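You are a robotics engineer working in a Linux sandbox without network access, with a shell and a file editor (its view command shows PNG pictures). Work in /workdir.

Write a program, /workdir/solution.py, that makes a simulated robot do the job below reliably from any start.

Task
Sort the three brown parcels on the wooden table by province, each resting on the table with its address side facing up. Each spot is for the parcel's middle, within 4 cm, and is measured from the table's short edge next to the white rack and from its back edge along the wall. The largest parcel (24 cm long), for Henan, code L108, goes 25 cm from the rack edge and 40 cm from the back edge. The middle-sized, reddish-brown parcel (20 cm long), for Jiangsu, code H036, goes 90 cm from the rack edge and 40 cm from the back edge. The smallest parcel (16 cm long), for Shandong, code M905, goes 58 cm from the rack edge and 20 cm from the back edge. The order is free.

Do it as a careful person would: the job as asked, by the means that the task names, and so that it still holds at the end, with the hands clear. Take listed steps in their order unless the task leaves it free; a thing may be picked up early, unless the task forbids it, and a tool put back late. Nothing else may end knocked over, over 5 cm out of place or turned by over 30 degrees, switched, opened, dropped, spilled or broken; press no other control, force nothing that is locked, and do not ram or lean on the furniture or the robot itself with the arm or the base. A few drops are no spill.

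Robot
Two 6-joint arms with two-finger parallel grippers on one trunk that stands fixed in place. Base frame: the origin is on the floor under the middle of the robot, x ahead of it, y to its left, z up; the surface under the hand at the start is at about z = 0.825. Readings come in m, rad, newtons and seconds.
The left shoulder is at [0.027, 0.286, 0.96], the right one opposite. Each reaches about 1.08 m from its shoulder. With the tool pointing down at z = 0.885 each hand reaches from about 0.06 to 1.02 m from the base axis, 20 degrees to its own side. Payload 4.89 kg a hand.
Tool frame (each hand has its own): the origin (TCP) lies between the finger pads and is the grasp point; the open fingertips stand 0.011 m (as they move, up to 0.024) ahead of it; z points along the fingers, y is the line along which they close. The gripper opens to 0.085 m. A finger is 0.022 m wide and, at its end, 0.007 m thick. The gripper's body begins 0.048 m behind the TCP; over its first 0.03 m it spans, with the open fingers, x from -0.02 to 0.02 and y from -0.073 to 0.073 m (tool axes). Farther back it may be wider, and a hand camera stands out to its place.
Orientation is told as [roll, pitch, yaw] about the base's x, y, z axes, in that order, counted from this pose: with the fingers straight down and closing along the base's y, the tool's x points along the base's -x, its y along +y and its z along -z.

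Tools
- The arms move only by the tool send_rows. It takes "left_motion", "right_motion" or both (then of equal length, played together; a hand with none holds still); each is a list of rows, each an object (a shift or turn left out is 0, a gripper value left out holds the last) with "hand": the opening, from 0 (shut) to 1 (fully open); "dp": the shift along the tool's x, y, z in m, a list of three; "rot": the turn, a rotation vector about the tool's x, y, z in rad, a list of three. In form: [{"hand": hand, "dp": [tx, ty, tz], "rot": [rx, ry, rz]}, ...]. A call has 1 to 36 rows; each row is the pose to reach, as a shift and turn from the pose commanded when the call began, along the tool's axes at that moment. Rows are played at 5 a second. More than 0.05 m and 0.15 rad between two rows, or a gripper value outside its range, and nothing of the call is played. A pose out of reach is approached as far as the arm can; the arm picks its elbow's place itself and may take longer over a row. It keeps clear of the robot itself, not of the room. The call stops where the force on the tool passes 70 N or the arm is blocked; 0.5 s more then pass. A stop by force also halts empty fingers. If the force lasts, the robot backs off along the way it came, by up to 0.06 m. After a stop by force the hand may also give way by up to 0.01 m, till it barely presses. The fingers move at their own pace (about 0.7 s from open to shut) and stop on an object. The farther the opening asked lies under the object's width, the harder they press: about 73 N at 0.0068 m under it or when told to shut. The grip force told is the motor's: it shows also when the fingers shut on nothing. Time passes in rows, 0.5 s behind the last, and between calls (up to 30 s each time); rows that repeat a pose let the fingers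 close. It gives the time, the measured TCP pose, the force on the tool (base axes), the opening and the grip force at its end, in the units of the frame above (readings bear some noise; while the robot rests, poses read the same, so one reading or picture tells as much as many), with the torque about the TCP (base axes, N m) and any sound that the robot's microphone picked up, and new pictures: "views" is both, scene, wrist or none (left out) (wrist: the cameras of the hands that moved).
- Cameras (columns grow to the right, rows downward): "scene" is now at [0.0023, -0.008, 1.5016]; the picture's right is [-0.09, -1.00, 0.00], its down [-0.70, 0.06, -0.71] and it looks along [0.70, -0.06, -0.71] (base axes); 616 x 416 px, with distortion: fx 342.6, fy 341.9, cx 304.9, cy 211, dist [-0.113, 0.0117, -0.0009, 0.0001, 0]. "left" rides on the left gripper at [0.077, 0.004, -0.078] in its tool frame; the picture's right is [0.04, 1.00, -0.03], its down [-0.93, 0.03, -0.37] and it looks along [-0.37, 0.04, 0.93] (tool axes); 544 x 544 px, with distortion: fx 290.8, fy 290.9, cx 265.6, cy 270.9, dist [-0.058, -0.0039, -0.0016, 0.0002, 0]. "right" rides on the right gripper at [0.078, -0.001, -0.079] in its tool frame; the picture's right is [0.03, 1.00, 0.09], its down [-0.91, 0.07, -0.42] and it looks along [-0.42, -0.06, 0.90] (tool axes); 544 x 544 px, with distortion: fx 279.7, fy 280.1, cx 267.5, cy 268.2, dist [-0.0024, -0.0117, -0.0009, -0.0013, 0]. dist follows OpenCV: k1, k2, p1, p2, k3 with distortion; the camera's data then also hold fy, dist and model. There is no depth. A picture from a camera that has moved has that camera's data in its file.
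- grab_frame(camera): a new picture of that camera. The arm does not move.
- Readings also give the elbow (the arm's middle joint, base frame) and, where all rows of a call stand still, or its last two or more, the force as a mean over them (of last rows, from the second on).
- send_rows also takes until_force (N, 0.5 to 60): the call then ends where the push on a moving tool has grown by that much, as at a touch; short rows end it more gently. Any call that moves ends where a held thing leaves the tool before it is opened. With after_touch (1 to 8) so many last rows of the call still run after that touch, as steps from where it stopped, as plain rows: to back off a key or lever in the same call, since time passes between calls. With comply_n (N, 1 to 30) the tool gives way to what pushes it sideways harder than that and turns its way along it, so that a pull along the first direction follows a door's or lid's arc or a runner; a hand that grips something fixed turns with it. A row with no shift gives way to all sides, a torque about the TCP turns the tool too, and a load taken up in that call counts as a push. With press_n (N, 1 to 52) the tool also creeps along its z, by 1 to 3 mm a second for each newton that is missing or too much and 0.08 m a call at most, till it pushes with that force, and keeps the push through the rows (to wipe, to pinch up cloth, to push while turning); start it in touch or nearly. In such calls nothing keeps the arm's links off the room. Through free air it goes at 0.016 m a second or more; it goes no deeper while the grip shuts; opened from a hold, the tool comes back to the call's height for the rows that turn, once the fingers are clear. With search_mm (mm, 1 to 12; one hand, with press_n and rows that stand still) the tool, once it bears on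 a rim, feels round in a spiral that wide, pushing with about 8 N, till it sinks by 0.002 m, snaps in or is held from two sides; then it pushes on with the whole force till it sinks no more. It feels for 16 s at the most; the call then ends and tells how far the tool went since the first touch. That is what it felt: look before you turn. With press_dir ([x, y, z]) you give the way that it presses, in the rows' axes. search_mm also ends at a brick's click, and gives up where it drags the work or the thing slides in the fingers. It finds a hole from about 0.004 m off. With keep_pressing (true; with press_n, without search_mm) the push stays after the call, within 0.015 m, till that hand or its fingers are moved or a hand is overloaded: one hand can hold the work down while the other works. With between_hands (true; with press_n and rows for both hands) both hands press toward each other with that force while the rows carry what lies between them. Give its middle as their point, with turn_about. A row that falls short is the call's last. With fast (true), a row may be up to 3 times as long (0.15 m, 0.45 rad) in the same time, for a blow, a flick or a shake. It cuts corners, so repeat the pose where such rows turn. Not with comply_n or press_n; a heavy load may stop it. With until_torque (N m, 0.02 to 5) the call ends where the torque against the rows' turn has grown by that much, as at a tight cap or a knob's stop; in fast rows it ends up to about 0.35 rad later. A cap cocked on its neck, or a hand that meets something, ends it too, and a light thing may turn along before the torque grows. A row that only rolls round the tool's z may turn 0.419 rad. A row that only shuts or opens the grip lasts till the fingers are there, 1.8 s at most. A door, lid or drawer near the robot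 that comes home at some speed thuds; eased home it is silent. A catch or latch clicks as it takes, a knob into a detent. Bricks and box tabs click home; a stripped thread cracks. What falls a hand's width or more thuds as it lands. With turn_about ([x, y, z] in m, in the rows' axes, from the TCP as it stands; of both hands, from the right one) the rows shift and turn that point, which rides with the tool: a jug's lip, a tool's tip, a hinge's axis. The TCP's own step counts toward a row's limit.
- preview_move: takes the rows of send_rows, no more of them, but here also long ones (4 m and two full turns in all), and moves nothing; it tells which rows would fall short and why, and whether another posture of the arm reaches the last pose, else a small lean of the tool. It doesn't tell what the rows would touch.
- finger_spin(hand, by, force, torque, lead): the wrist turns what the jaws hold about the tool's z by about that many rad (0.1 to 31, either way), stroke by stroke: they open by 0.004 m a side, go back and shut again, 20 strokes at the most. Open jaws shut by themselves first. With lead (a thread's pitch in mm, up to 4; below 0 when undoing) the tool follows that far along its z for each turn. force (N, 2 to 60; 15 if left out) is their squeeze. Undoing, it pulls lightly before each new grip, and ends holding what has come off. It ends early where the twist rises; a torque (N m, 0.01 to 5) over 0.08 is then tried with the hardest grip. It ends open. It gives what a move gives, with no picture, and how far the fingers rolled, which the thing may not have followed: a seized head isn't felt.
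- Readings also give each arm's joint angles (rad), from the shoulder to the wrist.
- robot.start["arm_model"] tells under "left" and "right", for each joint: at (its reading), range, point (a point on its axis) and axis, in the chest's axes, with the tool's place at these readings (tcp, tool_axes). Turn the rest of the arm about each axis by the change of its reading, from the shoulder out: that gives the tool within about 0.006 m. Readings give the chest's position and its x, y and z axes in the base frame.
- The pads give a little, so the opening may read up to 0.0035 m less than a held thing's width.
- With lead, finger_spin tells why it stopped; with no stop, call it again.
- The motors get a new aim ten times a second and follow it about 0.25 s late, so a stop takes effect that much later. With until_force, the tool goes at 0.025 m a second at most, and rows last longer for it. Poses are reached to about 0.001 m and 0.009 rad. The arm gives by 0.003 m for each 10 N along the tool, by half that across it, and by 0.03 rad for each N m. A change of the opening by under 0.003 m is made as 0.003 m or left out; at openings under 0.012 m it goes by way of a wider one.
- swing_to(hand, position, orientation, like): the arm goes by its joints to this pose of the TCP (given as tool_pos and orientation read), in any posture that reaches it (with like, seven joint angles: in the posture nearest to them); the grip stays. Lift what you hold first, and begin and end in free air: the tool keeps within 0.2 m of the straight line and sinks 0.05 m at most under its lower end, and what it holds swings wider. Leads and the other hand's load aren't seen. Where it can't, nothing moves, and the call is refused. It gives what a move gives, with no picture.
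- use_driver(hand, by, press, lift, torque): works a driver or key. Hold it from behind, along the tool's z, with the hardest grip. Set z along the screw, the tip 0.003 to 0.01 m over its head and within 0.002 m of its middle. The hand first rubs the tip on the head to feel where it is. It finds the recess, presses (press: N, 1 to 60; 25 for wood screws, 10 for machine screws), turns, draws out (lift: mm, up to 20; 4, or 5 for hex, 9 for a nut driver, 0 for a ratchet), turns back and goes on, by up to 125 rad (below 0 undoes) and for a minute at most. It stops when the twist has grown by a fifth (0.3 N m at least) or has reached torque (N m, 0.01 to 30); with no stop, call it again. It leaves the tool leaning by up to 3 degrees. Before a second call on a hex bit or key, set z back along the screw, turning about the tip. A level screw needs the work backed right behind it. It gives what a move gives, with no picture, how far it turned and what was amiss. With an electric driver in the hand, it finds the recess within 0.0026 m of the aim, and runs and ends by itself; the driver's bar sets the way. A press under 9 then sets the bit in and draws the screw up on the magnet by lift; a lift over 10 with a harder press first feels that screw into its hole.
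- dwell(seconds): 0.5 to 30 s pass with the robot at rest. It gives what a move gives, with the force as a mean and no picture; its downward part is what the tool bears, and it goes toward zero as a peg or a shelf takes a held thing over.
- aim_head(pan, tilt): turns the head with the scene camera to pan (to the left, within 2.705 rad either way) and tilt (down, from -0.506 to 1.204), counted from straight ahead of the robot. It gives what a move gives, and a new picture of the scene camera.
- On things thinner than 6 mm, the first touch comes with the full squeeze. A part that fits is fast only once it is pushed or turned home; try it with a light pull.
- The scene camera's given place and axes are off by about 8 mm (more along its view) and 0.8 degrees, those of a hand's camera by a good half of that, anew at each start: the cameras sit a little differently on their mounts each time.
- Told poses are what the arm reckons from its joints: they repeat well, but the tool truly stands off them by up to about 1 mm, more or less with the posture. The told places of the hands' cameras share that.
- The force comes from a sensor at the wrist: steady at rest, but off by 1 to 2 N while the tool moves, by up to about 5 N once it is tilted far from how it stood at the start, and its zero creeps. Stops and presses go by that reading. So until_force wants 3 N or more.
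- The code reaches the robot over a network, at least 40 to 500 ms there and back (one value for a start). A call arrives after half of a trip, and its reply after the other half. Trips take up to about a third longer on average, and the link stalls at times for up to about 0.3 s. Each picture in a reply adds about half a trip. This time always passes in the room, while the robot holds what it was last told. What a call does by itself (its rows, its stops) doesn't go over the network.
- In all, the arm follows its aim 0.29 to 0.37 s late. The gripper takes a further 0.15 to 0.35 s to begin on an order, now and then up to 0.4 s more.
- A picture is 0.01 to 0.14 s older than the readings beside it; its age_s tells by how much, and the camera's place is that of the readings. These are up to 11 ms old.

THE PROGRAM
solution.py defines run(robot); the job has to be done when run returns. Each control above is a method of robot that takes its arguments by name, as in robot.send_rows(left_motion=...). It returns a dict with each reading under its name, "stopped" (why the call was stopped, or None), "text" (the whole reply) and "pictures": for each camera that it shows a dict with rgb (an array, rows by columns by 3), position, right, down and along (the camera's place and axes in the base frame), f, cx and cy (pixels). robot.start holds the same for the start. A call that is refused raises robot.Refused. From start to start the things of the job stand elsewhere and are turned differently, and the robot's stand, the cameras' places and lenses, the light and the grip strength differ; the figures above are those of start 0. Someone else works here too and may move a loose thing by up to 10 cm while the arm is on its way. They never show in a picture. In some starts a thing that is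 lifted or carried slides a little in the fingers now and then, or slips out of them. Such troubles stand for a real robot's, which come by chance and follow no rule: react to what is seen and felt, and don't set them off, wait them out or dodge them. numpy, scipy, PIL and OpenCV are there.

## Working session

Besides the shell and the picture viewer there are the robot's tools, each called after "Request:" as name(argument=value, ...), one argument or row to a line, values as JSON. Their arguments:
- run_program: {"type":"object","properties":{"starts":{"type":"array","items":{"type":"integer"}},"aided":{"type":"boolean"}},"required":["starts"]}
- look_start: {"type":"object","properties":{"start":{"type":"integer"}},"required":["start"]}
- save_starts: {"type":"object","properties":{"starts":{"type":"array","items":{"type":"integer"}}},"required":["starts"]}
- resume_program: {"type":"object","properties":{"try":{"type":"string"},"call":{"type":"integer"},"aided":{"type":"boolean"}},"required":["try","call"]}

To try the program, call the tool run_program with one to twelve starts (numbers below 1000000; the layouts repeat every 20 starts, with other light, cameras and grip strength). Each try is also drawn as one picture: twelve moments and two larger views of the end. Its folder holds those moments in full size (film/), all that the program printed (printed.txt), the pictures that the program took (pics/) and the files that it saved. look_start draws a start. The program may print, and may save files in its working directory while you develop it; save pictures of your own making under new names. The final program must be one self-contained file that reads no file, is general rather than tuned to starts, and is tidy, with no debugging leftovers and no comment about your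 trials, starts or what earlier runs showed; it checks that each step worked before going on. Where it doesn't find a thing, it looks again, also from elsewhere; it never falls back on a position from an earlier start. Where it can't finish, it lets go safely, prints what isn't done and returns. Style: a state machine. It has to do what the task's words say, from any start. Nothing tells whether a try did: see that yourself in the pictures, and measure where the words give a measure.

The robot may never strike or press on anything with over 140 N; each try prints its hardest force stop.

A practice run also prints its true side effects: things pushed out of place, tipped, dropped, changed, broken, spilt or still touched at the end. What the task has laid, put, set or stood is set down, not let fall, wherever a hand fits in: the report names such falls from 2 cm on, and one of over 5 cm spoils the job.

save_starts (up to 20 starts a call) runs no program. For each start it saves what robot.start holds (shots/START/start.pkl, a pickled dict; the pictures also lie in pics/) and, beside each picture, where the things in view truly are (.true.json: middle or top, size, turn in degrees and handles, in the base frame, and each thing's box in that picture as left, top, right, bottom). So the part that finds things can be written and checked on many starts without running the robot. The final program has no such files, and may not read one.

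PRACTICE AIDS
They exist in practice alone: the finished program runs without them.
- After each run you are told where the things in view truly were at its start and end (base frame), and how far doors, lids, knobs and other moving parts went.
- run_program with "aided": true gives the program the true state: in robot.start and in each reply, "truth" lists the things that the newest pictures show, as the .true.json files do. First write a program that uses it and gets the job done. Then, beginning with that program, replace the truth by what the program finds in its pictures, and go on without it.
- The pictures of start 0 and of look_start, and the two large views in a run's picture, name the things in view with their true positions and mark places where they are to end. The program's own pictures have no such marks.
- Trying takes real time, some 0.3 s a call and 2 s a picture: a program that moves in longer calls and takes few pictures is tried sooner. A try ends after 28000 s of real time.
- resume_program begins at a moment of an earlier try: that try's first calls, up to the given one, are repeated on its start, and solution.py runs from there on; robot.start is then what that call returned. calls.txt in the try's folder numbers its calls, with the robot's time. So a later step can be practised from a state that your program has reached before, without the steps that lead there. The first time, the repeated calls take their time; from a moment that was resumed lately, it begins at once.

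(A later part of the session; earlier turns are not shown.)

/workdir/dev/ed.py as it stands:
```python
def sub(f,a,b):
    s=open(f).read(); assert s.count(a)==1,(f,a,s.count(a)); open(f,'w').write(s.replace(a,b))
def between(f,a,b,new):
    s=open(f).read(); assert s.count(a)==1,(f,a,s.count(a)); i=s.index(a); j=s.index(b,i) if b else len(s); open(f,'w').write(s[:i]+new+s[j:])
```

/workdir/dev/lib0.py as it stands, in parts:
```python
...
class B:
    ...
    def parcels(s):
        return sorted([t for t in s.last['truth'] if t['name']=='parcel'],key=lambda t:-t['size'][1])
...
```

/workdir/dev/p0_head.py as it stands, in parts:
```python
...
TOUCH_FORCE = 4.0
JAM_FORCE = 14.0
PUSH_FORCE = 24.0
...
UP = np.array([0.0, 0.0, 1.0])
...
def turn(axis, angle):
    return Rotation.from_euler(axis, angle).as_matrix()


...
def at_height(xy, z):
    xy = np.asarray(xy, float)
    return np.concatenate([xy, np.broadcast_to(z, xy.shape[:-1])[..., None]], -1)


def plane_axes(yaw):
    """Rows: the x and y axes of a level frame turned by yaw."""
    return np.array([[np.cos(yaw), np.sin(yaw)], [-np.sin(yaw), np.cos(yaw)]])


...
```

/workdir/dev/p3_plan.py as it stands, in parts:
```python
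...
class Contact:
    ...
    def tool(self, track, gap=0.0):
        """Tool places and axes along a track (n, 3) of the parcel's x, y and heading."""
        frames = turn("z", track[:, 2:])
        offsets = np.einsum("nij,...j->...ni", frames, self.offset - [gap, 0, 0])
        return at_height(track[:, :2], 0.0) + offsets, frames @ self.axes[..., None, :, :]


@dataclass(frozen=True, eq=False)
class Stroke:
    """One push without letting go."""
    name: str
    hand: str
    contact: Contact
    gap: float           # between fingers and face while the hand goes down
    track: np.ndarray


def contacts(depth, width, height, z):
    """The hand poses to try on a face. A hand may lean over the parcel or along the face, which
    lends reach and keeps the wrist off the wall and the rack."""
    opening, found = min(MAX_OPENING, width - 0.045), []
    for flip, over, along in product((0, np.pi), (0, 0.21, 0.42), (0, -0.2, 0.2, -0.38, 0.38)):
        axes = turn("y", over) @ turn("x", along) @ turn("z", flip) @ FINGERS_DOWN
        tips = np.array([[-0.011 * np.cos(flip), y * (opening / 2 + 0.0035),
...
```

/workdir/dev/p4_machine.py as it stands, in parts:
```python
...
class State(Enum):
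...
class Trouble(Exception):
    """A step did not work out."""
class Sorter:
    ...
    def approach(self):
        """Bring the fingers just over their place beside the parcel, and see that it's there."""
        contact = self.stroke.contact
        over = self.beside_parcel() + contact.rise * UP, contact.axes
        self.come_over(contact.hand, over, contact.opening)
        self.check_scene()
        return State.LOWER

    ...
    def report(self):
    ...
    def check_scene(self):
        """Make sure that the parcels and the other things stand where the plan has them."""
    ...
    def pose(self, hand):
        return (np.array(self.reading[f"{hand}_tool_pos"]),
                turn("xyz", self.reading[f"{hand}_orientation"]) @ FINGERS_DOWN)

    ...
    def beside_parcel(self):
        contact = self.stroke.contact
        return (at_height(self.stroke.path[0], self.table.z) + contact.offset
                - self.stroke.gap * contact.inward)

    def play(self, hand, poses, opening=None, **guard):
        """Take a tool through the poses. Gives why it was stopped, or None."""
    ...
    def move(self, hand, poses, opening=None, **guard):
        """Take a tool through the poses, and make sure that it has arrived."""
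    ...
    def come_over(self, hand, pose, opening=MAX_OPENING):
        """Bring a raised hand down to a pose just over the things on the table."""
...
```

```bash
cd /workdir/dev && cat p4*.py; cat logger.py; cat build.sh
```

```text
# ------------------------------------------------------------------------ the state machine

class State(Enum):
    PARK = auto()
    MEASURE = auto()
    SURVEY = auto()
    PLAN = auto()
    APPROACH = auto()
    LOWER = auto()
    PUSH = auto()
    WITHDRAW = auto()
    FINISH = auto()


class Trouble(Exception):
    """A step did not work out."""


class Sorter:
    """Each state's method does one step, checks it and returns the next state."""

    # Where the hands look from: (toward the robot, to their own side, up, tilt), from the
    # table's middle. The next one is taken after any trouble.
    VIEWPOINTS = ((0.12, 0.28, 0.55, 0.18), (0.16, 0.19, 0.60, 0.20), (0.02, 0.34, 0.52, 0.05))
    LEG = 0.15           # a push pauses for a look after this far

    def __init__(self, robot):
        self.robot, self.reading = robot, robot.start
        self.arms = {hand: Arm(hand, robot.start) for hand in HANDS}
        self.mounts = {camera: np.zeros(6) for camera in ("scene",) + HANDS}
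        self.table = self.room = self.stroke = None
        self.parcels, self.tones, self.snags = {}, {}, []
        self.seen_since_push = False
        self.troubles = self.strokes_begun = 0

    def run(self):
        steps = {State.PARK: self.park, State.MEASURE: self.measure, State.SURVEY: self.survey,
                 State.PLAN: self.plan, State.APPROACH: self.approach, State.LOWER: self.lower,
                 State.PUSH: self.push, State.WITHDRAW: self.withdraw}
        state = State.PARK
        while state is not State.FINISH:
            try:
                state = steps[state]()
            except (Trouble, self.robot.Refused) as trouble:
                print(f"{state.name}: {trouble}")
                state = self.after_trouble(state)
        self.report()

    def after_trouble(self, state):
        self.troubles += 1
        if state in (State.APPROACH, State.LOWER, State.PUSH):
            return State.WITHDRAW
        if self.troubles > MAX_TROUBLES:
            return State.FINISH
        return State.SURVEY if state is State.PLAN else state

    # ---- states

    def park(self):
        """Find the table roughly, and bring both hands high over it, clear of the rack."""
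        if self.troubles:
            for hand in HANDS:
                place, axes = self.pose(hand)
                if abs(place[1]) < abs(self.arms[hand].base[1]) and place[2] < 1.2:
                    self.move(hand, [(place + 0.1 * UP, axes)], until_force=JAM_FORCE)
            self.reading = self.robot.aim_head(pan=0.15 * (-1) ** self.troubles, tilt=0.85)
        self.table, _ = self.find_table(self.look(), *USUAL_TABLE_HEIGHT)
        unexplored = table_grid(self.table, MAP_CELL)
        self.room = Room(self.table, self.table.beyond_edge(unexplored) < -0.07)
        self.raise_hands()
        middle = self.table.place(self.table.size / 2)
        self.reading = self.robot.aim_head(pan=float(np.arctan2(middle[1], middle[0])), tilt=0.87)
        return State.MEASURE

    def measure(self):
        """Feel the table's height at a bare place, then fix its edges and the cameras' mounts."""
        self.raise_hands()
        views = self.look()
        self.table, self.mounts = self.find_table(views, *USUAL_TABLE_HEIGHT)
        self.take_stock(views)
        self.table, self.mounts = self.find_table(views, self.feel_table(), 0.001)
        self.take_stock(views)
        return State.SURVEY

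    def survey(self):
        """See where everything stands now."""
        self.raise_hands()
        self.take_stock(self.look())
        return State.PLAN

    def plan(self):
        """Choose the next stroke, or finish."""
        names = [name for name in SIZES if self.miss(name) > GOOD_ENOUGH]
        if not names or self.strokes_begun >= MAX_STROKES or self.troubles > MAX_TROUBLES:
            return State.FINISH
        strokes = JobPlanner(self.room, self.arms, self.parcels).next_strokes(names)
        if not strokes:
            if all(self.miss(name) < 0.75 * TOLERANCE for name in names):
                return State.FINISH
            raise Trouble("no free way for " + ", ".join(names))
        self.stroke = strokes[0]
        self.strokes_begun += 1
        return State.APPROACH

    def approach(self):
        """Bring the fingers just over their place beside the parcel, and see that it's there."""
        contact = self.stroke.contact
        over = self.beside_parcel() + contact.rise * UP, contact.axes
        self.come_over(contact.hand, over, contact.opening)
        self.check_scene()
        return State.LOWER

    def lower(self):
        """Go down beside the parcel, feeling for anything in the way."""
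        contact = self.stroke.contact
        self.seen_since_push = False
        self.move(contact.hand, [(self.beside_parcel(), contact.axes)], until_force=TOUCH_FORCE)
        return State.PUSH

    def push(self):
        """See that the parcel is in front of the fingers, and push along one leg of the stroke."""
        self.check_scene()
        name, contact, path = self.stroke.name, self.stroke.contact, self.stroke.path
        start = self.parcels[name].xy
        ahead = (path - start) @ contact.inward[:2]
        leg = at_height(path[(ahead >= 0) & (ahead < self.LEG)], self.table.z) + contact.offset
        stopped = self.play(contact.hand, [(place, contact.axes) for place in leg],
                            until_force=PUSH_FORCE)
        reached = (self.pose(contact.hand)[0] - contact.offset)[:2]
        self.parcels[name] = replace(self.parcels[name], xy=reached)
        headway = (reached - start) @ contact.inward[:2]
        if headway > ahead[-1] - 0.004:
            return State.WITHDRAW
        if headway < CELL:
            self.snags.append(self.pose(contact.hand)[0][:2])
            raise Trouble(f"{name} does not slide on ({stopped})")
        return State.PUSH

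    def withdraw(self):
        """Take the fingers off the parcel's face and over its top."""
        contact = self.stroke.contact
        place, axes = self.pose(contact.hand)
        clear = self.table.z + contact.offset[2] + contact.rise
        if place[2] < clear - 0.005:
            off = place - 0.007 * contact.inward
            self.move(contact.hand, [(off, axes), (at_height(off[:2], clear), axes)],
                      until_force=JAM_FORCE)
        return State.SURVEY

    def report(self):
        for name in SIZES:
            if not self.seen_since_push:
                print(f"NOT DONE: could not see where {name} stands")
            elif self.miss(name) > TOLERANCE:
                print(f"NOT DONE: {name} is {100 * self.miss(name):.1f} cm from its spot")
            elif not self.parcels[name].label_is_up:
                print(f"NOT DONE: {name} is at its spot, but shows no address on top")
            else:
                print(f"{name}: address up, {100 * self.miss(name):.1f} cm from its spot")

    # ---- looking

    def look(self, close_up=False):
        centres, radii = zip(*(self.arm_balls(hand) for hand in HANDS))
        balls = np.vstack(centres), np.concatenate(radii)
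        views = {camera: View(self.robot.grab_frame(camera=camera)["pictures"][camera], mount,
                              balls, self.tones[camera] if close_up else None)
                 for camera, mount in self.mounts.items()}
        self.tones = {camera: view.tones for camera, view in views.items()}
        return views

    @staticmethod
    def find_table(views, z, z_doubt):
        found = fit_table(views, z, z_doubt)
        if found is None:
            raise Trouble("the table's edges are not in sight")
        return found

    def take_stock(self, views):
        views = list(views.values())
        parcels, agreements = find_parcels(views, self.table)
        unsure = [name for name in SIZES if agreements[name] < SURE]
        if unsure:
            raise Trouble("no clear sight of " + ", ".join(unsure))
        self.parcels, self.seen_since_push = parcels, True
        clutter = find_clutter(views, self.table, parcels, witnesses=1)
        self.room = Room(self.table, clutter, self.snags)

    def check_scene(self):
        """Make sure that the parcels and the other things stand where the plan has them."""
        views = list(self.look(close_up=True).values())
        for name, parcel in self.parcels.items():
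            others = [other for other in self.parcels.values() if other is not parcel]
            if has_moved(parcel, others, views, self.table.z):
                raise Trouble(f"{name} is not where it was expected")
        cells = table_grid(self.table, MAP_CELL)[find_clutter(views, self.table, self.parcels, 2)]
        new = cells[self.room.to_clutter(self.table.local(cells)) > 0.03]
        reach = np.linalg.norm(self.parcels[self.stroke.name].size[:2]) / 2 + MARGIN
        if (cdist(new, self.stroke.path).min(1) < reach).sum() > 20:
            raise Trouble("something new stands near the way")

    def miss(self, name):
        return np.linalg.norm(self.parcels[name].xy - self.table.place(SPOTS[name]))

    # ---- moving

    def pose(self, hand):
        return (np.array(self.reading[f"{hand}_tool_pos"]),
                turn("xyz", self.reading[f"{hand}_orientation"]) @ FINGERS_DOWN)

    def arm_balls(self, hand):
        place, axes = self.pose(hand)
        opening = min(self.reading[f"{hand}_gripper_width"], MAX_OPENING)
        centres, radii = self.arms[hand].balls(place[None], axes, opening)
        return centres[0], radii

    def beside_parcel(self):
        contact = self.stroke.contact
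        return (at_height(self.stroke.path[0], self.table.z) + contact.offset
                - self.stroke.gap * contact.inward)

    def play(self, hand, poses, opening=None, **guard):
        """Take a tool through the poses. Gives why it was stopped, or None."""
        places, axes = through([self.pose(hand)] + poses, step=0.005 if guard else 0.03)
        grip = {} if opening is None else {"hand": float(opening / MAX_OPENING)}
        while len(places):
            place, own = self.pose(hand)
            rows = [{"dp": ((p - place) @ own).tolist(),
                     "rot": Rotation.from_matrix(own.T @ a).as_rotvec().tolist(), **grip}
                    for p, a in zip(places[:35], axes[:35])]
            self.reading = self.robot.send_rows(**{f"{hand}_motion": rows + rows[-1:]}, **guard)
            stopped, done = self.reading["stopped"], len(rows)
            if stopped:
                # A parcel that both fingers have touched counts as held; leaving it is no fault.
                if "left the tool" not in stopped:
                    return stopped
                done = np.linalg.norm(places[:done] - self.pose(hand)[0], axis=1).argmin() + 1
            places, axes = places[done:], axes[done:]
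        return None

    def move(self, hand, poses, opening=None, **guard):
        """Take a tool through the poses, and make sure that it has arrived."""
        def short():
            return np.linalg.norm(self.pose(hand)[0] - poses[-1][0])

        stopped = self.play(hand, poses, opening, **guard)
        if not stopped and 0.004 < short() < 0.03:
            stopped = self.play(hand, poses[-1:], **guard)
        if short() > (0.004 if stopped else 0.01):
            self.snags.append(self.pose(hand)[0][:2])
            raise Trouble(f"the {hand} hand fell {100 * short():.1f} cm short ({stopped})")

    def choose_way(self, hand, ways):
        other_arm = self.arm_balls(HANDS[hand == "left"])
        return safest_way(ways, self.arms[hand], self.room, self.parcels.values(), other_arm)

    def travel(self, hand, way, clearances, opening=MAX_OPENING):
        """Move along a way, slowly and feeling on the legs that pass close to something."""
        for pose, clearance in zip(way[1:], clearances):
            guard = {"until_force": JAM_FORCE} if clearance < COMFORT / 2 else {}
            self.move(hand, [pose], opening, **guard)

    def come_over(self, hand, pose, opening=MAX_OPENING):
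        """Bring a raised hand down to a pose just over the things on the table."""
        ways = [way[::-1] for way in ways_up(self.arms[hand], pose, self.pose(hand))]
        way, clearances, free = self.choose_way(hand, ways)
        if not free:
            self.snags.append(pose[0][:2])
            raise Trouble(f"no free way for the {hand} hand")
        self.travel(hand, way, clearances, opening)

    def raise_hands(self):
        back, aside, up, tilt = self.VIEWPOINTS[self.troubles % len(self.VIEWPOINTS)]
        for hand, arm in self.arms.items():
            xy = self.table.place(self.table.size / 2 + [arm.side * aside, back])
            now, high = self.pose(hand), (at_height(xy, self.table.z + up),
                                          turn("y", -tilt) @ FINGERS_DOWN)
            if np.linalg.norm(now[0] - high[0]) > 0.05:
                ways = [[now, high]] + ways_up(arm, now, high)
                if self.table.local(now[0])[0] < 0.15 and not self.parcels:
                    ways += ways_round_post(arm, now, high)
                self.travel(hand, *self.choose_way(hand, ways)[:2])

    def feel_table(self):
        """Touch the table lightly where there is the most room. Gives its height."""
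        places = table_grid(self.table, 0.03).reshape(-1, 2)
        places = at_height(places[self.table.beyond_edge(places) < -0.1], self.table.z + 0.06)

        def best_place(hand):
            arm = self.arms[hand]
            free = self.room.clearance(*arm.balls(places, FINGERS_DOWN), self.parcels.values())
            worth = (np.minimum(free, 0.12) - (arm.slack(places, FINGERS_DOWN) < 0.05)
                     - 0.1 * np.linalg.norm((places - self.pose(hand)[0])[:, :2], axis=1)
                     - self.room.snags_near(places[:, :2]))
            return worth.max(), hand, places[worth.argmax()]

        _, hand, place = max(best_place(hand) for hand in HANDS)
        over = place, FINGERS_DOWN
        self.come_over(hand, over)
        touched = self.play(hand, [(place - 0.1 * UP, FINGERS_DOWN)], until_force=TOUCH_FORCE)
        height = self.pose(hand)[0][2] - fingertip_reach(MAX_OPENING)
        self.move(hand, [over])
        if not touched or abs(height - self.table.z) > 0.04:
            raise Trouble("the table was not felt where it is seen")
        return height


def run(robot):
    Sorter(robot).run()


import pickle as _pk, time as _time
class _Dev(Sorter):
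    log=[]
    def tr(self):
        out={}
        for x in self.reading.get('truth',[]):
            if x['name']=='parcel': out[min(SIZES,key=lambda n:abs(SIZES[n][0]-max(x['size'])))]=x
        return out
    def errs(self,only=None):
        T=self.tr()
        return ' '.join('%s(%d,%d,%d%s)'%(n[0],*(1000*(p.xy-T[n]['centre'][:2])),(np.degrees(p.yaw)-T[n]['yaw'])%180-90,' TILT%d'%T[n]['tilt'] if T[n]['tilt'] else '') for n,p in self.parcels.items() if n in T and only in(None,n))
    def look(self,close_up=False):
        import sys
        centres, radii = zip(*(self.arm_balls(hand) for hand in HANDS))
        balls = np.vstack(centres), np.concatenate(radii)
        pics={c:self.robot.grab_frame(camera=c)["pictures"][c] for c in self.mounts}
        V={c:View(pics[c],m,balls,self.tones[c] if close_up else None) for c,m in self.mounts.items()}
        self.tones={c:v.tones for c,v in V.items()}
        self.log.append(dict(who=sys._getframe(1).f_code.co_name,pics=pics,balls=balls,mounts=dict(self.mounts),truth=self.reading.get('truth'),time=self.reading['time'],tones=self.tones,
            table=self.table and vars(self.table),parcels={n:vars(p) for n,p in self.parcels.items()},stroke=self.stroke and dict(name=self.stroke.name,path=self.stroke.path,hand=self.stroke.contact.hand,contact=vars(self.stroke.contact))))
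        return V
    def play(self,hand,poses,opening=None,**g):
        r=super().play(hand,poses,opening,**g)
        if r and self.stroke: print('[stop',self.reading[hand+'_ft_force'],end='] ')
        return r and r[:60]
    def plan(self):
        t=_time.process_time(); print('  t%.0f est'%self.reading['time'],self.errs(),end=' ')
        r=super().plan()
        if r is State.APPROACH:
            s=self.stroke;c=s.contact
            print('-> %s %s len%d tilt%d gap%d'%(s.name[0],c.hand[0],100*np.linalg.norm(s.path[-1]-s.path[0]),np.degrees(np.arccos(min(1,-c.axes[2,2]))),1000*s.gap),end=' ')
        else: print()
        return r
    def push(self):
        r=super().push()
        if r is State.WITHDRAW: print('end',self.errs(self.stroke.name),'F%.0f'%np.linalg.norm(self.reading[self.stroke.contact.hand+'_ft_force']))
        return r
def run(robot):
    s=_Dev(robot)
    try: s.run()
    finally: _pk.dump(s.log,open('log.pkl','wb'))
#!/bin/bash
cd /workdir/dev
cat p[0-9]_*.py > ../solution.py
if [ "$1" = dev ]; then cat logger.py >> ../solution.py; fi
python3 -c "import ast;ast.parse(open('../solution.py').read())"
```

```bash
cd /workdir/dev && cat ed.py h.py t3.py t4.py t5.py t6.py t2.py; cat a.txt b.txt; ls ../runs | tail -30
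```

```text
def sub(f,a,b):
    s=open(f).read(); assert s.count(a)==1,(f,a,s.count(a)); open(f,'w').write(s.replace(a,b))
def between(f,a,b,new):
    s=open(f).read(); assert s.count(a)==1,(f,a,s.count(a)); i=s.index(a); j=s.index(b,i) if b else len(s); open(f,'w').write(s[:i]+new+s[j:])
import glob,time,sys
exec(''.join(open(f).read() for f in sorted(glob.glob('/workdir/dev/p[0-9]_*.py'))))
from common import load,save,tile,tframe,pickle
def mkviews(r,start,mounts=None):
    arms={h:Arm(h,start) for h in HANDS}
    B=[arms[h].balls(np.array([r[h+'_tool_pos']]),turn('xyz',r[h+'_orientation'])@FINGERS_DOWN,min(r[h+'_gripper_width'],.085)) for h in HANDS]
    balls=np.vstack([b[0][0] for b in B]),np.concatenate([b[1] for b in B])
    return {c:View(p,mounts[c] if mounts else np.zeros(6),balls) for c,p in r['pictures'].items()}
def true_table(s):
    o,A=tframe(load(s%20)[1]); return Table(o[:2],np.arctan2(A[0,1],A[0,0]),np.array([1.2,.702]),o[2])
def true_parcels(t):
    out={}
    for x in t:
        if x['name']=='parcel':
            n=min(SIZES,key=lambda n:abs(SIZES[n][0]-max(x['size']))); out[n]=Parcel(n,np.array(SIZES[n]),np.array(x['centre'][:2]),np.radians(x['yaw']+90),np.append(-np.array(SIZES[n][:2]),SIZES[n][:2])/3)
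    return {n:out[n] for n in SIZES if n in out}
def paint(v):
    im=cv2.applyColorMap(np.clip(v.pale*200+20,0,255).astype(np.uint8),cv2.COLORMAP_TURBO)[...,::-1].copy(); im[~v.usable]//=2; return im
def logviews(e): return {c:View(p,e['mounts'][c],e['balls'],e['tones'][c] if e['who']=='check_scene' and 'tones' in e else None) for c,p in e['pics'].items()}
def logparcels(e): return {n:Parcel(**p) for n,p in e['parcels'].items()}
def draw(v,P,tb,im=None):
    im=paint(v) if im is None else im
    for p in P.values():
        q=np.round(v.project(p.corners(tb.z))).astype(np.int32); cv2.polylines(im,[q[4:],cv2.convexHull(q)],True,(255,255,255))
        l=at_height(placed(p.label[None][:, [[2, 3], [0, 3], [0, 1], [2, 1]]],p.pose[None]),tb.z+p.size[2])[0]
        cv2.polylines(im,[np.round(v.project(l)).astype(np.int32)],True,(0,0,0))
    return im
import json
def all_things(s):
    out={}
    for f in glob.glob(f'/workdir/shots/{s}/pics/*.true.json'):
        for x in json.load(open(f))['things']: out[x['name'],tuple(x['size'])]=x
    return list(out.values())
from h import *
def clut(T,discs):
    g=table_grid(T,MAP_CELL); m=np.zeros(g.shape[:2],bool)
    for c,r in discs:
        for k,rr in((0,r+.003),(.03,r*.75)): m|=np.linalg.norm(g-c-k*unit(c-[.3,0]),axis=-1)<rr
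    return m
def simulate(T,P,discs,d,rng=None):
    arms={h:Arm(h,d) for h in HANDS}; room=Room(T,clut(T,discs)); out=''
    for it in range(25 if rng else 8):
        todo=[n for n in P if np.linalg.norm(P[n].xy-T.place(SPOTS[n]))>(GOOD_ENOUGH if rng else 0.028)]
        if not todo: return True,out
        S=JobPlanner(room,arms,P).next_strokes(todo)
        if not S: return all(np.linalg.norm(P[n].xy-T.place(SPOTS[n]))<.03 for n in P),out+' STUCK '+str([n[0] for n in todo])
        out+=' '+S[0].name[0]+':'; P=dict(P)
        for s in S[:1] if rng else S:
            L=np.linalg.norm((s.track[-1]-s.track[0])[:2]); a=s.track[-1,2]-s.track[0,2]
            out+='%s%d/%d/%d,'%(s.hand[0],100*L,np.degrees(a),np.degrees(s.contact.tilt))
            e=rng.normal(size=3)*[.002,.002+.04*L,.03] if rng else np.zeros(3)
            P[s.name]=replace(P[s.name],xy=s.track[-1,:2]+e[:2]@plane_axes(s.track[-1,2]),yaw=P[s.name].yaw+a+e[2])
    return False,out
def real(s):
    D={}
    for k in(0,100,120,140):
        for x in all_things(s%20+k):
            if x['name'] not in('parcel','wooden table') and 'centre' in x: D[x['name']]=(np.array(x['centre'][:2]),x['size'][0]/2)
    if s%20==18: D['p']=(np.array([.93,.364]),.04)
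    return true_table(s),true_parcels(load(s%20)[1]),list(D.values())
def rim(p): f=p.corners(0)[:4,:2]; return np.linspace(f,np.roll(f,1,0),8).reshape(-1,2)
def fake(s):
    rng=np.random.default_rng(s); T=true_table(int(rng.integers(20))); P={}
    for n,(lo,hi) in zip(SIZES,(((.1,.08),(.6,.45)),((.62,.07),(1.12,.55)),((.42,.12),(.82,.66)))):
        while 1:
            p=Parcel(n,np.array(SIZES[n]),T.place(rng.uniform(lo,hi)),rng.uniform(0,3.14),np.zeros(4))
            if T.beyond_edge(rim(p)).max()<-.01 and all(box_distance(*o.excess(rim(p))).min()>.03 for o in P.values()): break
        P[n]=p
    D=[]
    for r in rng.permutation([.056,.026,.04])[:rng.integers(0,4)]:
        for _ in range(200):
            uv=rng.uniform([.07,.07],[1.15,.62]); c=T.place(uv)
            if all(box_distance(*o.excess(c))>r+.06 for o in P.values()) and all(np.linalg.norm(uv-q)>r+m for q,m in zip(SPOTS.values(),(.17,.14,.12))) and all(np.linalg.norm(c-k)>r+q+.05 for k,q in D) and all(cdist(c[None],np.linspace(o.xy,T.place(SPOTS[n]),20)).min()>r+.1 for n,o in P.items()): D.append((c,r)); break
    return T,P,D
if __name__=='__main__':
  d=load(0)[0]
  for s in range(int(sys.argv[1]),int(sys.argv[2])):
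    t0=time.time()
    print(s,*simulate(*(real(s) if s<1000 else fake(s)),d,np.random.default_rng(s) if sys.argv[3:] else None),round(time.time()-t0),flush=True)
from h import *
# survey accuracy on logged looks
def red(V,p,tb):
    out=[]
    for c,v in V.items():
        m=v.outline(p.corners(tb.z,grow=-0.01))&v.usable&(v.pale>0.2)&(v.pale<0.6)
        out.append(v.redness[m])
    return np.median(np.concatenate(out))
for f in sys.argv[1:]:
  for i,e in enumerate(pickle.load(open(f+'/log.pkl','rb'))):
    if e['who']!='survey' or not e['truth']: continue
    V=logviews(e); tb=Table(**e['table']); t0=time.time()
    P,a=find_parcels(list(V.values()),tb); TP=true_parcels(e['truth'])
    print(f.split('/')[-1],i,*['%3d %3d %5.1f a%.2f %s|'%(*(1000*(P[n].xy-TP[n].xy)),(np.degrees(P[n].yaw-TP[n].yaw)+90)%180-90,a[n],np.round(P[n].label*1000).astype(int)) for n in TP],round(time.time()-t0,1),flush=True)
from h import *
for s in range(20):
  d,_=load(s); V=mkviews(d,d); tb,_=fit_table(V,.75,.02); T=true_table(s)
  room=Room(tb,tb.beyond_edge(table_grid(tb,MAP_CELL))<-0.07); troom=Room(T,np.zeros((240,140),bool))
  arms={h:Arm(h,d) for h in HANDS}; P={h:(np.array(d[h+'_tool_pos']),FINGERS_DOWN) for h in HANDS}
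  for h,arm in arms.items():
    now=P[h]; high=at_height(tb.place(tb.size/2+[arm.side*.28,.12]),tb.z+.55),turn('y',-.18)@FINGERS_DOWN
    ways=[[now,high]]+ways_up(arm,now,high)
    if tb.local(now[0])[0]<.15: ways+=ways_round_post(arm,now,high)
    o=HANDS[h=='left']; c,r=arms[o].balls(P[o][0][None],P[o][1])
    w,cl,ok=safest_way(ways,arm,room,[],(c[0],r)); P[h]=high
    tc=safest_way([w],arm,troom,[],(c[0],r))[1]
    print(s,h,[i for i,x in enumerate(ways) if x is w],ok,(cl*1000).astype(int),'true',(tc*1000).astype(int))
from h import *
# check_scene statistics
rng=np.random.default_rng(0); det={d:[] for d in(.02,.03,.05,.08)}; N=0
for f in sys.argv[1:]:
  for i,e in enumerate(pickle.load(open(f+'/log.pkl','rb'))):
    if e['who']!='check_scene': last={c:v.tones for c,v in logviews(e).items()}; continue
    e['tones']=last
    V=logviews(e); tb=Table(**e['table']); P=logparcels(e); TP=true_parcels(e['truth'] or []); N+=1
    for n,p in P.items():
        O=[o for o in P.values() if o is not p]
        al=[c for c in V if has_moved(p,O,[V[c]],tb.z)]
        if al: print(f[-8:],i,n[0],e['stroke']['name'][0],e['stroke']['hand'],'true err',n in TP and (np.round(1000*(p.xy-TP[n].xy)),round((np.degrees(p.yaw-TP[n].yaw)+90)%180-90)),al,flush=True)
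        if n==e['stroke']['name']:
            for d in det:
                a=rng.uniform(0,7); det[d].append(has_moved(replace(p,xy=p.xy+d*plane_axes(a)[0]),O,list(V.values()),tb.z))
print(N,{d:round(np.mean(x),2) for d,x in det.items()})
from h import *
ims=[]
for a in sys.argv[1:]:
    f,i=a.split(':'); e=pickle.load(open(f'../runs/{f}/log.pkl','rb'))[int(i)]
    V=logviews(e); tb=Table(**e['table'])
    if e['who']=='check_scene': P=logparcels(e)
    else: P,a=find_parcels(list(V.values()),tb); print(a)
    ims+=[draw(V[c],P,tb)[:476,:604] for c in V]+[e['pics'][c]['rgb'][:476,:604] for c in V]
save('v.png',cv2.resize(tile(ims,3),None,fx=.8,fy=.8,interpolation=cv2.INTER_AREA))
0 True  J:l15/-12/0, S:r18/41/0, H:r25/-28/16, 0
1 True  H:r8/-7/12,r22/-34/0, J:l18/-37/12, S:r40/-37/0, 3
2 True  H:r40/-34/24, S:l8/0/0,l27/-50/0, J:l23/42/0, 3
3 True  J:l24/48/24, S:l10/0/0,l4/5/0, H:r17/0/26,r10/-8/0, 2
4 True  H:r5/0/11,r20/-18/24, J:l11/11/0,l23/31/24, S:l9/-23/0, 1
5 True  H:r10/0/16,r24/18/24, J:l8/-8/11,l21/-38/0, S:l4/0/0,l21/-41/0, 2
6 True  H:r11/9/16,r19/16/26, S:l4/-5/0,l17/-42/0, J:l7/0/0,l23/30/0, 2
7 True  H:r5/0/0,r6/2/12, J:l25/0/0, S:l40/-41/0,l2/0/0, 3
8 True  H:r24/-42/0, J:l7/7/0,l12/22/0, S:l8/0/0,l28/-51/0, 3
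9 True  J:l11/-22/0, S:l39/51/0, H:r18/31/0, 1
10 True  H:r17/0/0,r10/-8/0, J:l12/0/0,l9/2/0, S:l40/10/0,l7/1/0, 5
11 True  H:r11/0/24,r20/34/12, J:l10/19/21,l26/-27/0, S:l7/-9/0,l4/0/24, 4
12 True  H:r8/0/0,r10/-8/0, J:r10/-9/21,l24/-38/16, S:l40/40/0, 14
13 True  H:r10/8/12,r22/-5/16, J:l16/31/24,l28/-28/16, S:l8/0/0,l4/0/0, 8
14 True  H:r8/0/0,r6/-5/12, J:l7/0/0,l15/-25/0, S:l11/-1/0,l32/-4/0, 1
15 True  H:r11/9/0,r13/18/11, J:r8/8/24,l25/47/0, S:l10/0/0,l27/50/0, 5
16 True  H:r8/4/0, J:l26/-40/11, S:r25/16/0, 0
17 True  J:l8/0/0,l20/35/0, S:r11/0/0,l18/46/0, H:r22/-4/26, 3
18 True  J:l11/-11/0, S:r22/41/0, H:r8/0/0,r6/-4/26, 1
19 True  H:r7/0/0,r23/-38/0, J:l12/0/0,l5/0/0, S:l26/50/0,l24/47/0, 3
003_start18
004_start18
005_start1
005_start13
005_start14
005_start2
005_start3
005_start4
005_start5
005_start9
006_start18
007_start0
007_start13
008_start13
009_start0
010_start7
011_start0
011_start13
011_start17
011_start6
012_start17
013_start1
013_start13
013_start2
013_start3
013_start4
013_start5
014_start18
014_start38
014_start58
```

```bash
cd /workdir/dev && cat > e.py <<'EOF'
from ed import *
f='p4_machine.py'
between(f,'    def approach(self):','    def report(self):','''    def approach(self):
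        """Bring the fingers just over their place beside the parcel, and see that it's there."""
        stroke = self.stroke
        place, axes = stroke.entry
        self.come_over(stroke.hand, (place + stroke.contact.rise * UP, axes), stroke.contact.opening)
        self.check_scene()
        return State.LOWER

    def lower(self):
        """Go down beside the parcel, feeling for anything in the way."""
        self.seen_since_push = False
        self.move(self.stroke.hand, [self.stroke.entry], until_force=TOUCH_FORCE)
        return State.PUSH

    def push(self):
        """See that the parcel is in front of the fingers, and push along one leg of the stroke."""
        self.check_scene()
        hand, contact, track = self.stroke.hand, self.stroke.contact, self.stroke.track
        leg = track[np.linalg.norm((track - track[0])[:, :2], axis=1) < self.LEG]
        stopped = self.play(hand, list(zip(*contact.tool(leg))), until_force=PUSH_FORCE)

        reached, parcel = contact.pushed_to(*self.pose(hand)), self.parcels[self.stroke.name]
        ahead = (track - reached)[:, :2] @ plane_axes(reached[2])[0]
        self.parcels[parcel.name] = replace(parcel, xy=reached[:2],
                                            yaw=parcel.yaw + reached[2] - track[0, 2])
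        self.stroke = replace(self.stroke, track=np.vstack([reached, track[ahead > 0.004]]))
        if len(self.stroke.track) == 1:
            return State.WITHDRAW
        if ahead[0] > -0.01:
            self.snags.append(self.pose(hand)[0][:2])
            raise Trouble(f"{parcel.name} does not slide on ({stopped})")
        return State.PUSH

    def withdraw(self):
        """Take the fingers off the parcel's face and over its top."""
        hand, contact = self.stroke.hand, self.stroke.contact
        place, axes = self.pose(hand)
        clear = contact.offset[2] + contact.rise
        if place[2] < clear - 0.005:
            off = place - 0.007 * turn("z", self.stroke.track[0, 2])[:, 0]
            self.move(hand, [(off, axes), (at_height(off[:2], clear), axes)], until_force=JAM_FORCE)
        return State.SURVEY

''')
between(f,'    def beside_parcel(self):','    def play(','')
sub(f,'self.stroke.path).min(1)','self.stroke.track[:, :2]).min(1)')
f='p3_plan.py'
sub(f,'''frames @ self.axes[..., None, :, :]
''','''frames @ self.axes[..., None, :, :]

    def pushed_to(self, place, axes):
        """The parcel's x, y and heading when the tool has this pose."""
        forward = axes @ self.axes[0]
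        heading = np.arctan2(forward[1], forward[0])
        return np.append(place[:2] - self.offset[:2] @ plane_axes(heading), heading)
''')
sub(f,'''    track: np.ndarray

''','''    track: np.ndarray

    @property
    def entry(self):
        """The tool's pose when it has come down beside the parcel."""
        places, axes = self.contact.tool(self.track[:1], self.gap)
        return places[0], axes[0]

''')
f='logger.py'
sub(f,'path=self.stroke.path,hand=self.stroke.contact.hand','track=self.stroke.track,hand=self.stroke.hand')
sub(f,'''print('-> %s %s len%d tilt%d gap%d'%(s.name[0],c.hand[0],100*np.linalg.norm(s.path[-1]-s.path[0]),np.degrees(np.arccos(min(1,-c.axes[2,2]))),1000*s.gap),end=' ')''',
 '''print('-> %s %s %dcm/%d tilt%d cpu%d'%(s.name[0],s.hand[0],100*np.linalg.norm((s.track[-1]-s.track[0])[:2]),np.degrees(s.track[-1,2]-s.track[0,2]),np.degrees(c.tilt),_time.process_time()-t),end=' ')''')
sub(f,'self.stroke.contact.hand+','self.stroke.hand+')
EOF
python3 e.py && ./build.sh dev && python3 - <<'EOF'
from h import *
C=contacts(.2,.14,.12,.75)
for k in (0,7,22):
    c=C[k]; s=Stroke('a','left',c,0.0,np.array([[.6,.1,2.5]]))
    print(c.pushed_to(*s.entry), s.entry[0].shape, s.entry[1].shape)
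EOF
python3 t2.py 013_start5:25
```

```text
[0.6 0.1 2.5] (3,) (3, 3)
[0.6 0.1 2.5] (3,) (3, 3)
[0.6 0.1 2.5] (3,) (3, 3)
{'Henan L108': np.float64(0.729906667599341), 'Jiangsu H036': np.float64(0.7378980358542526), 'Shandong M905': np.float64(0.6883775818892659)}
```

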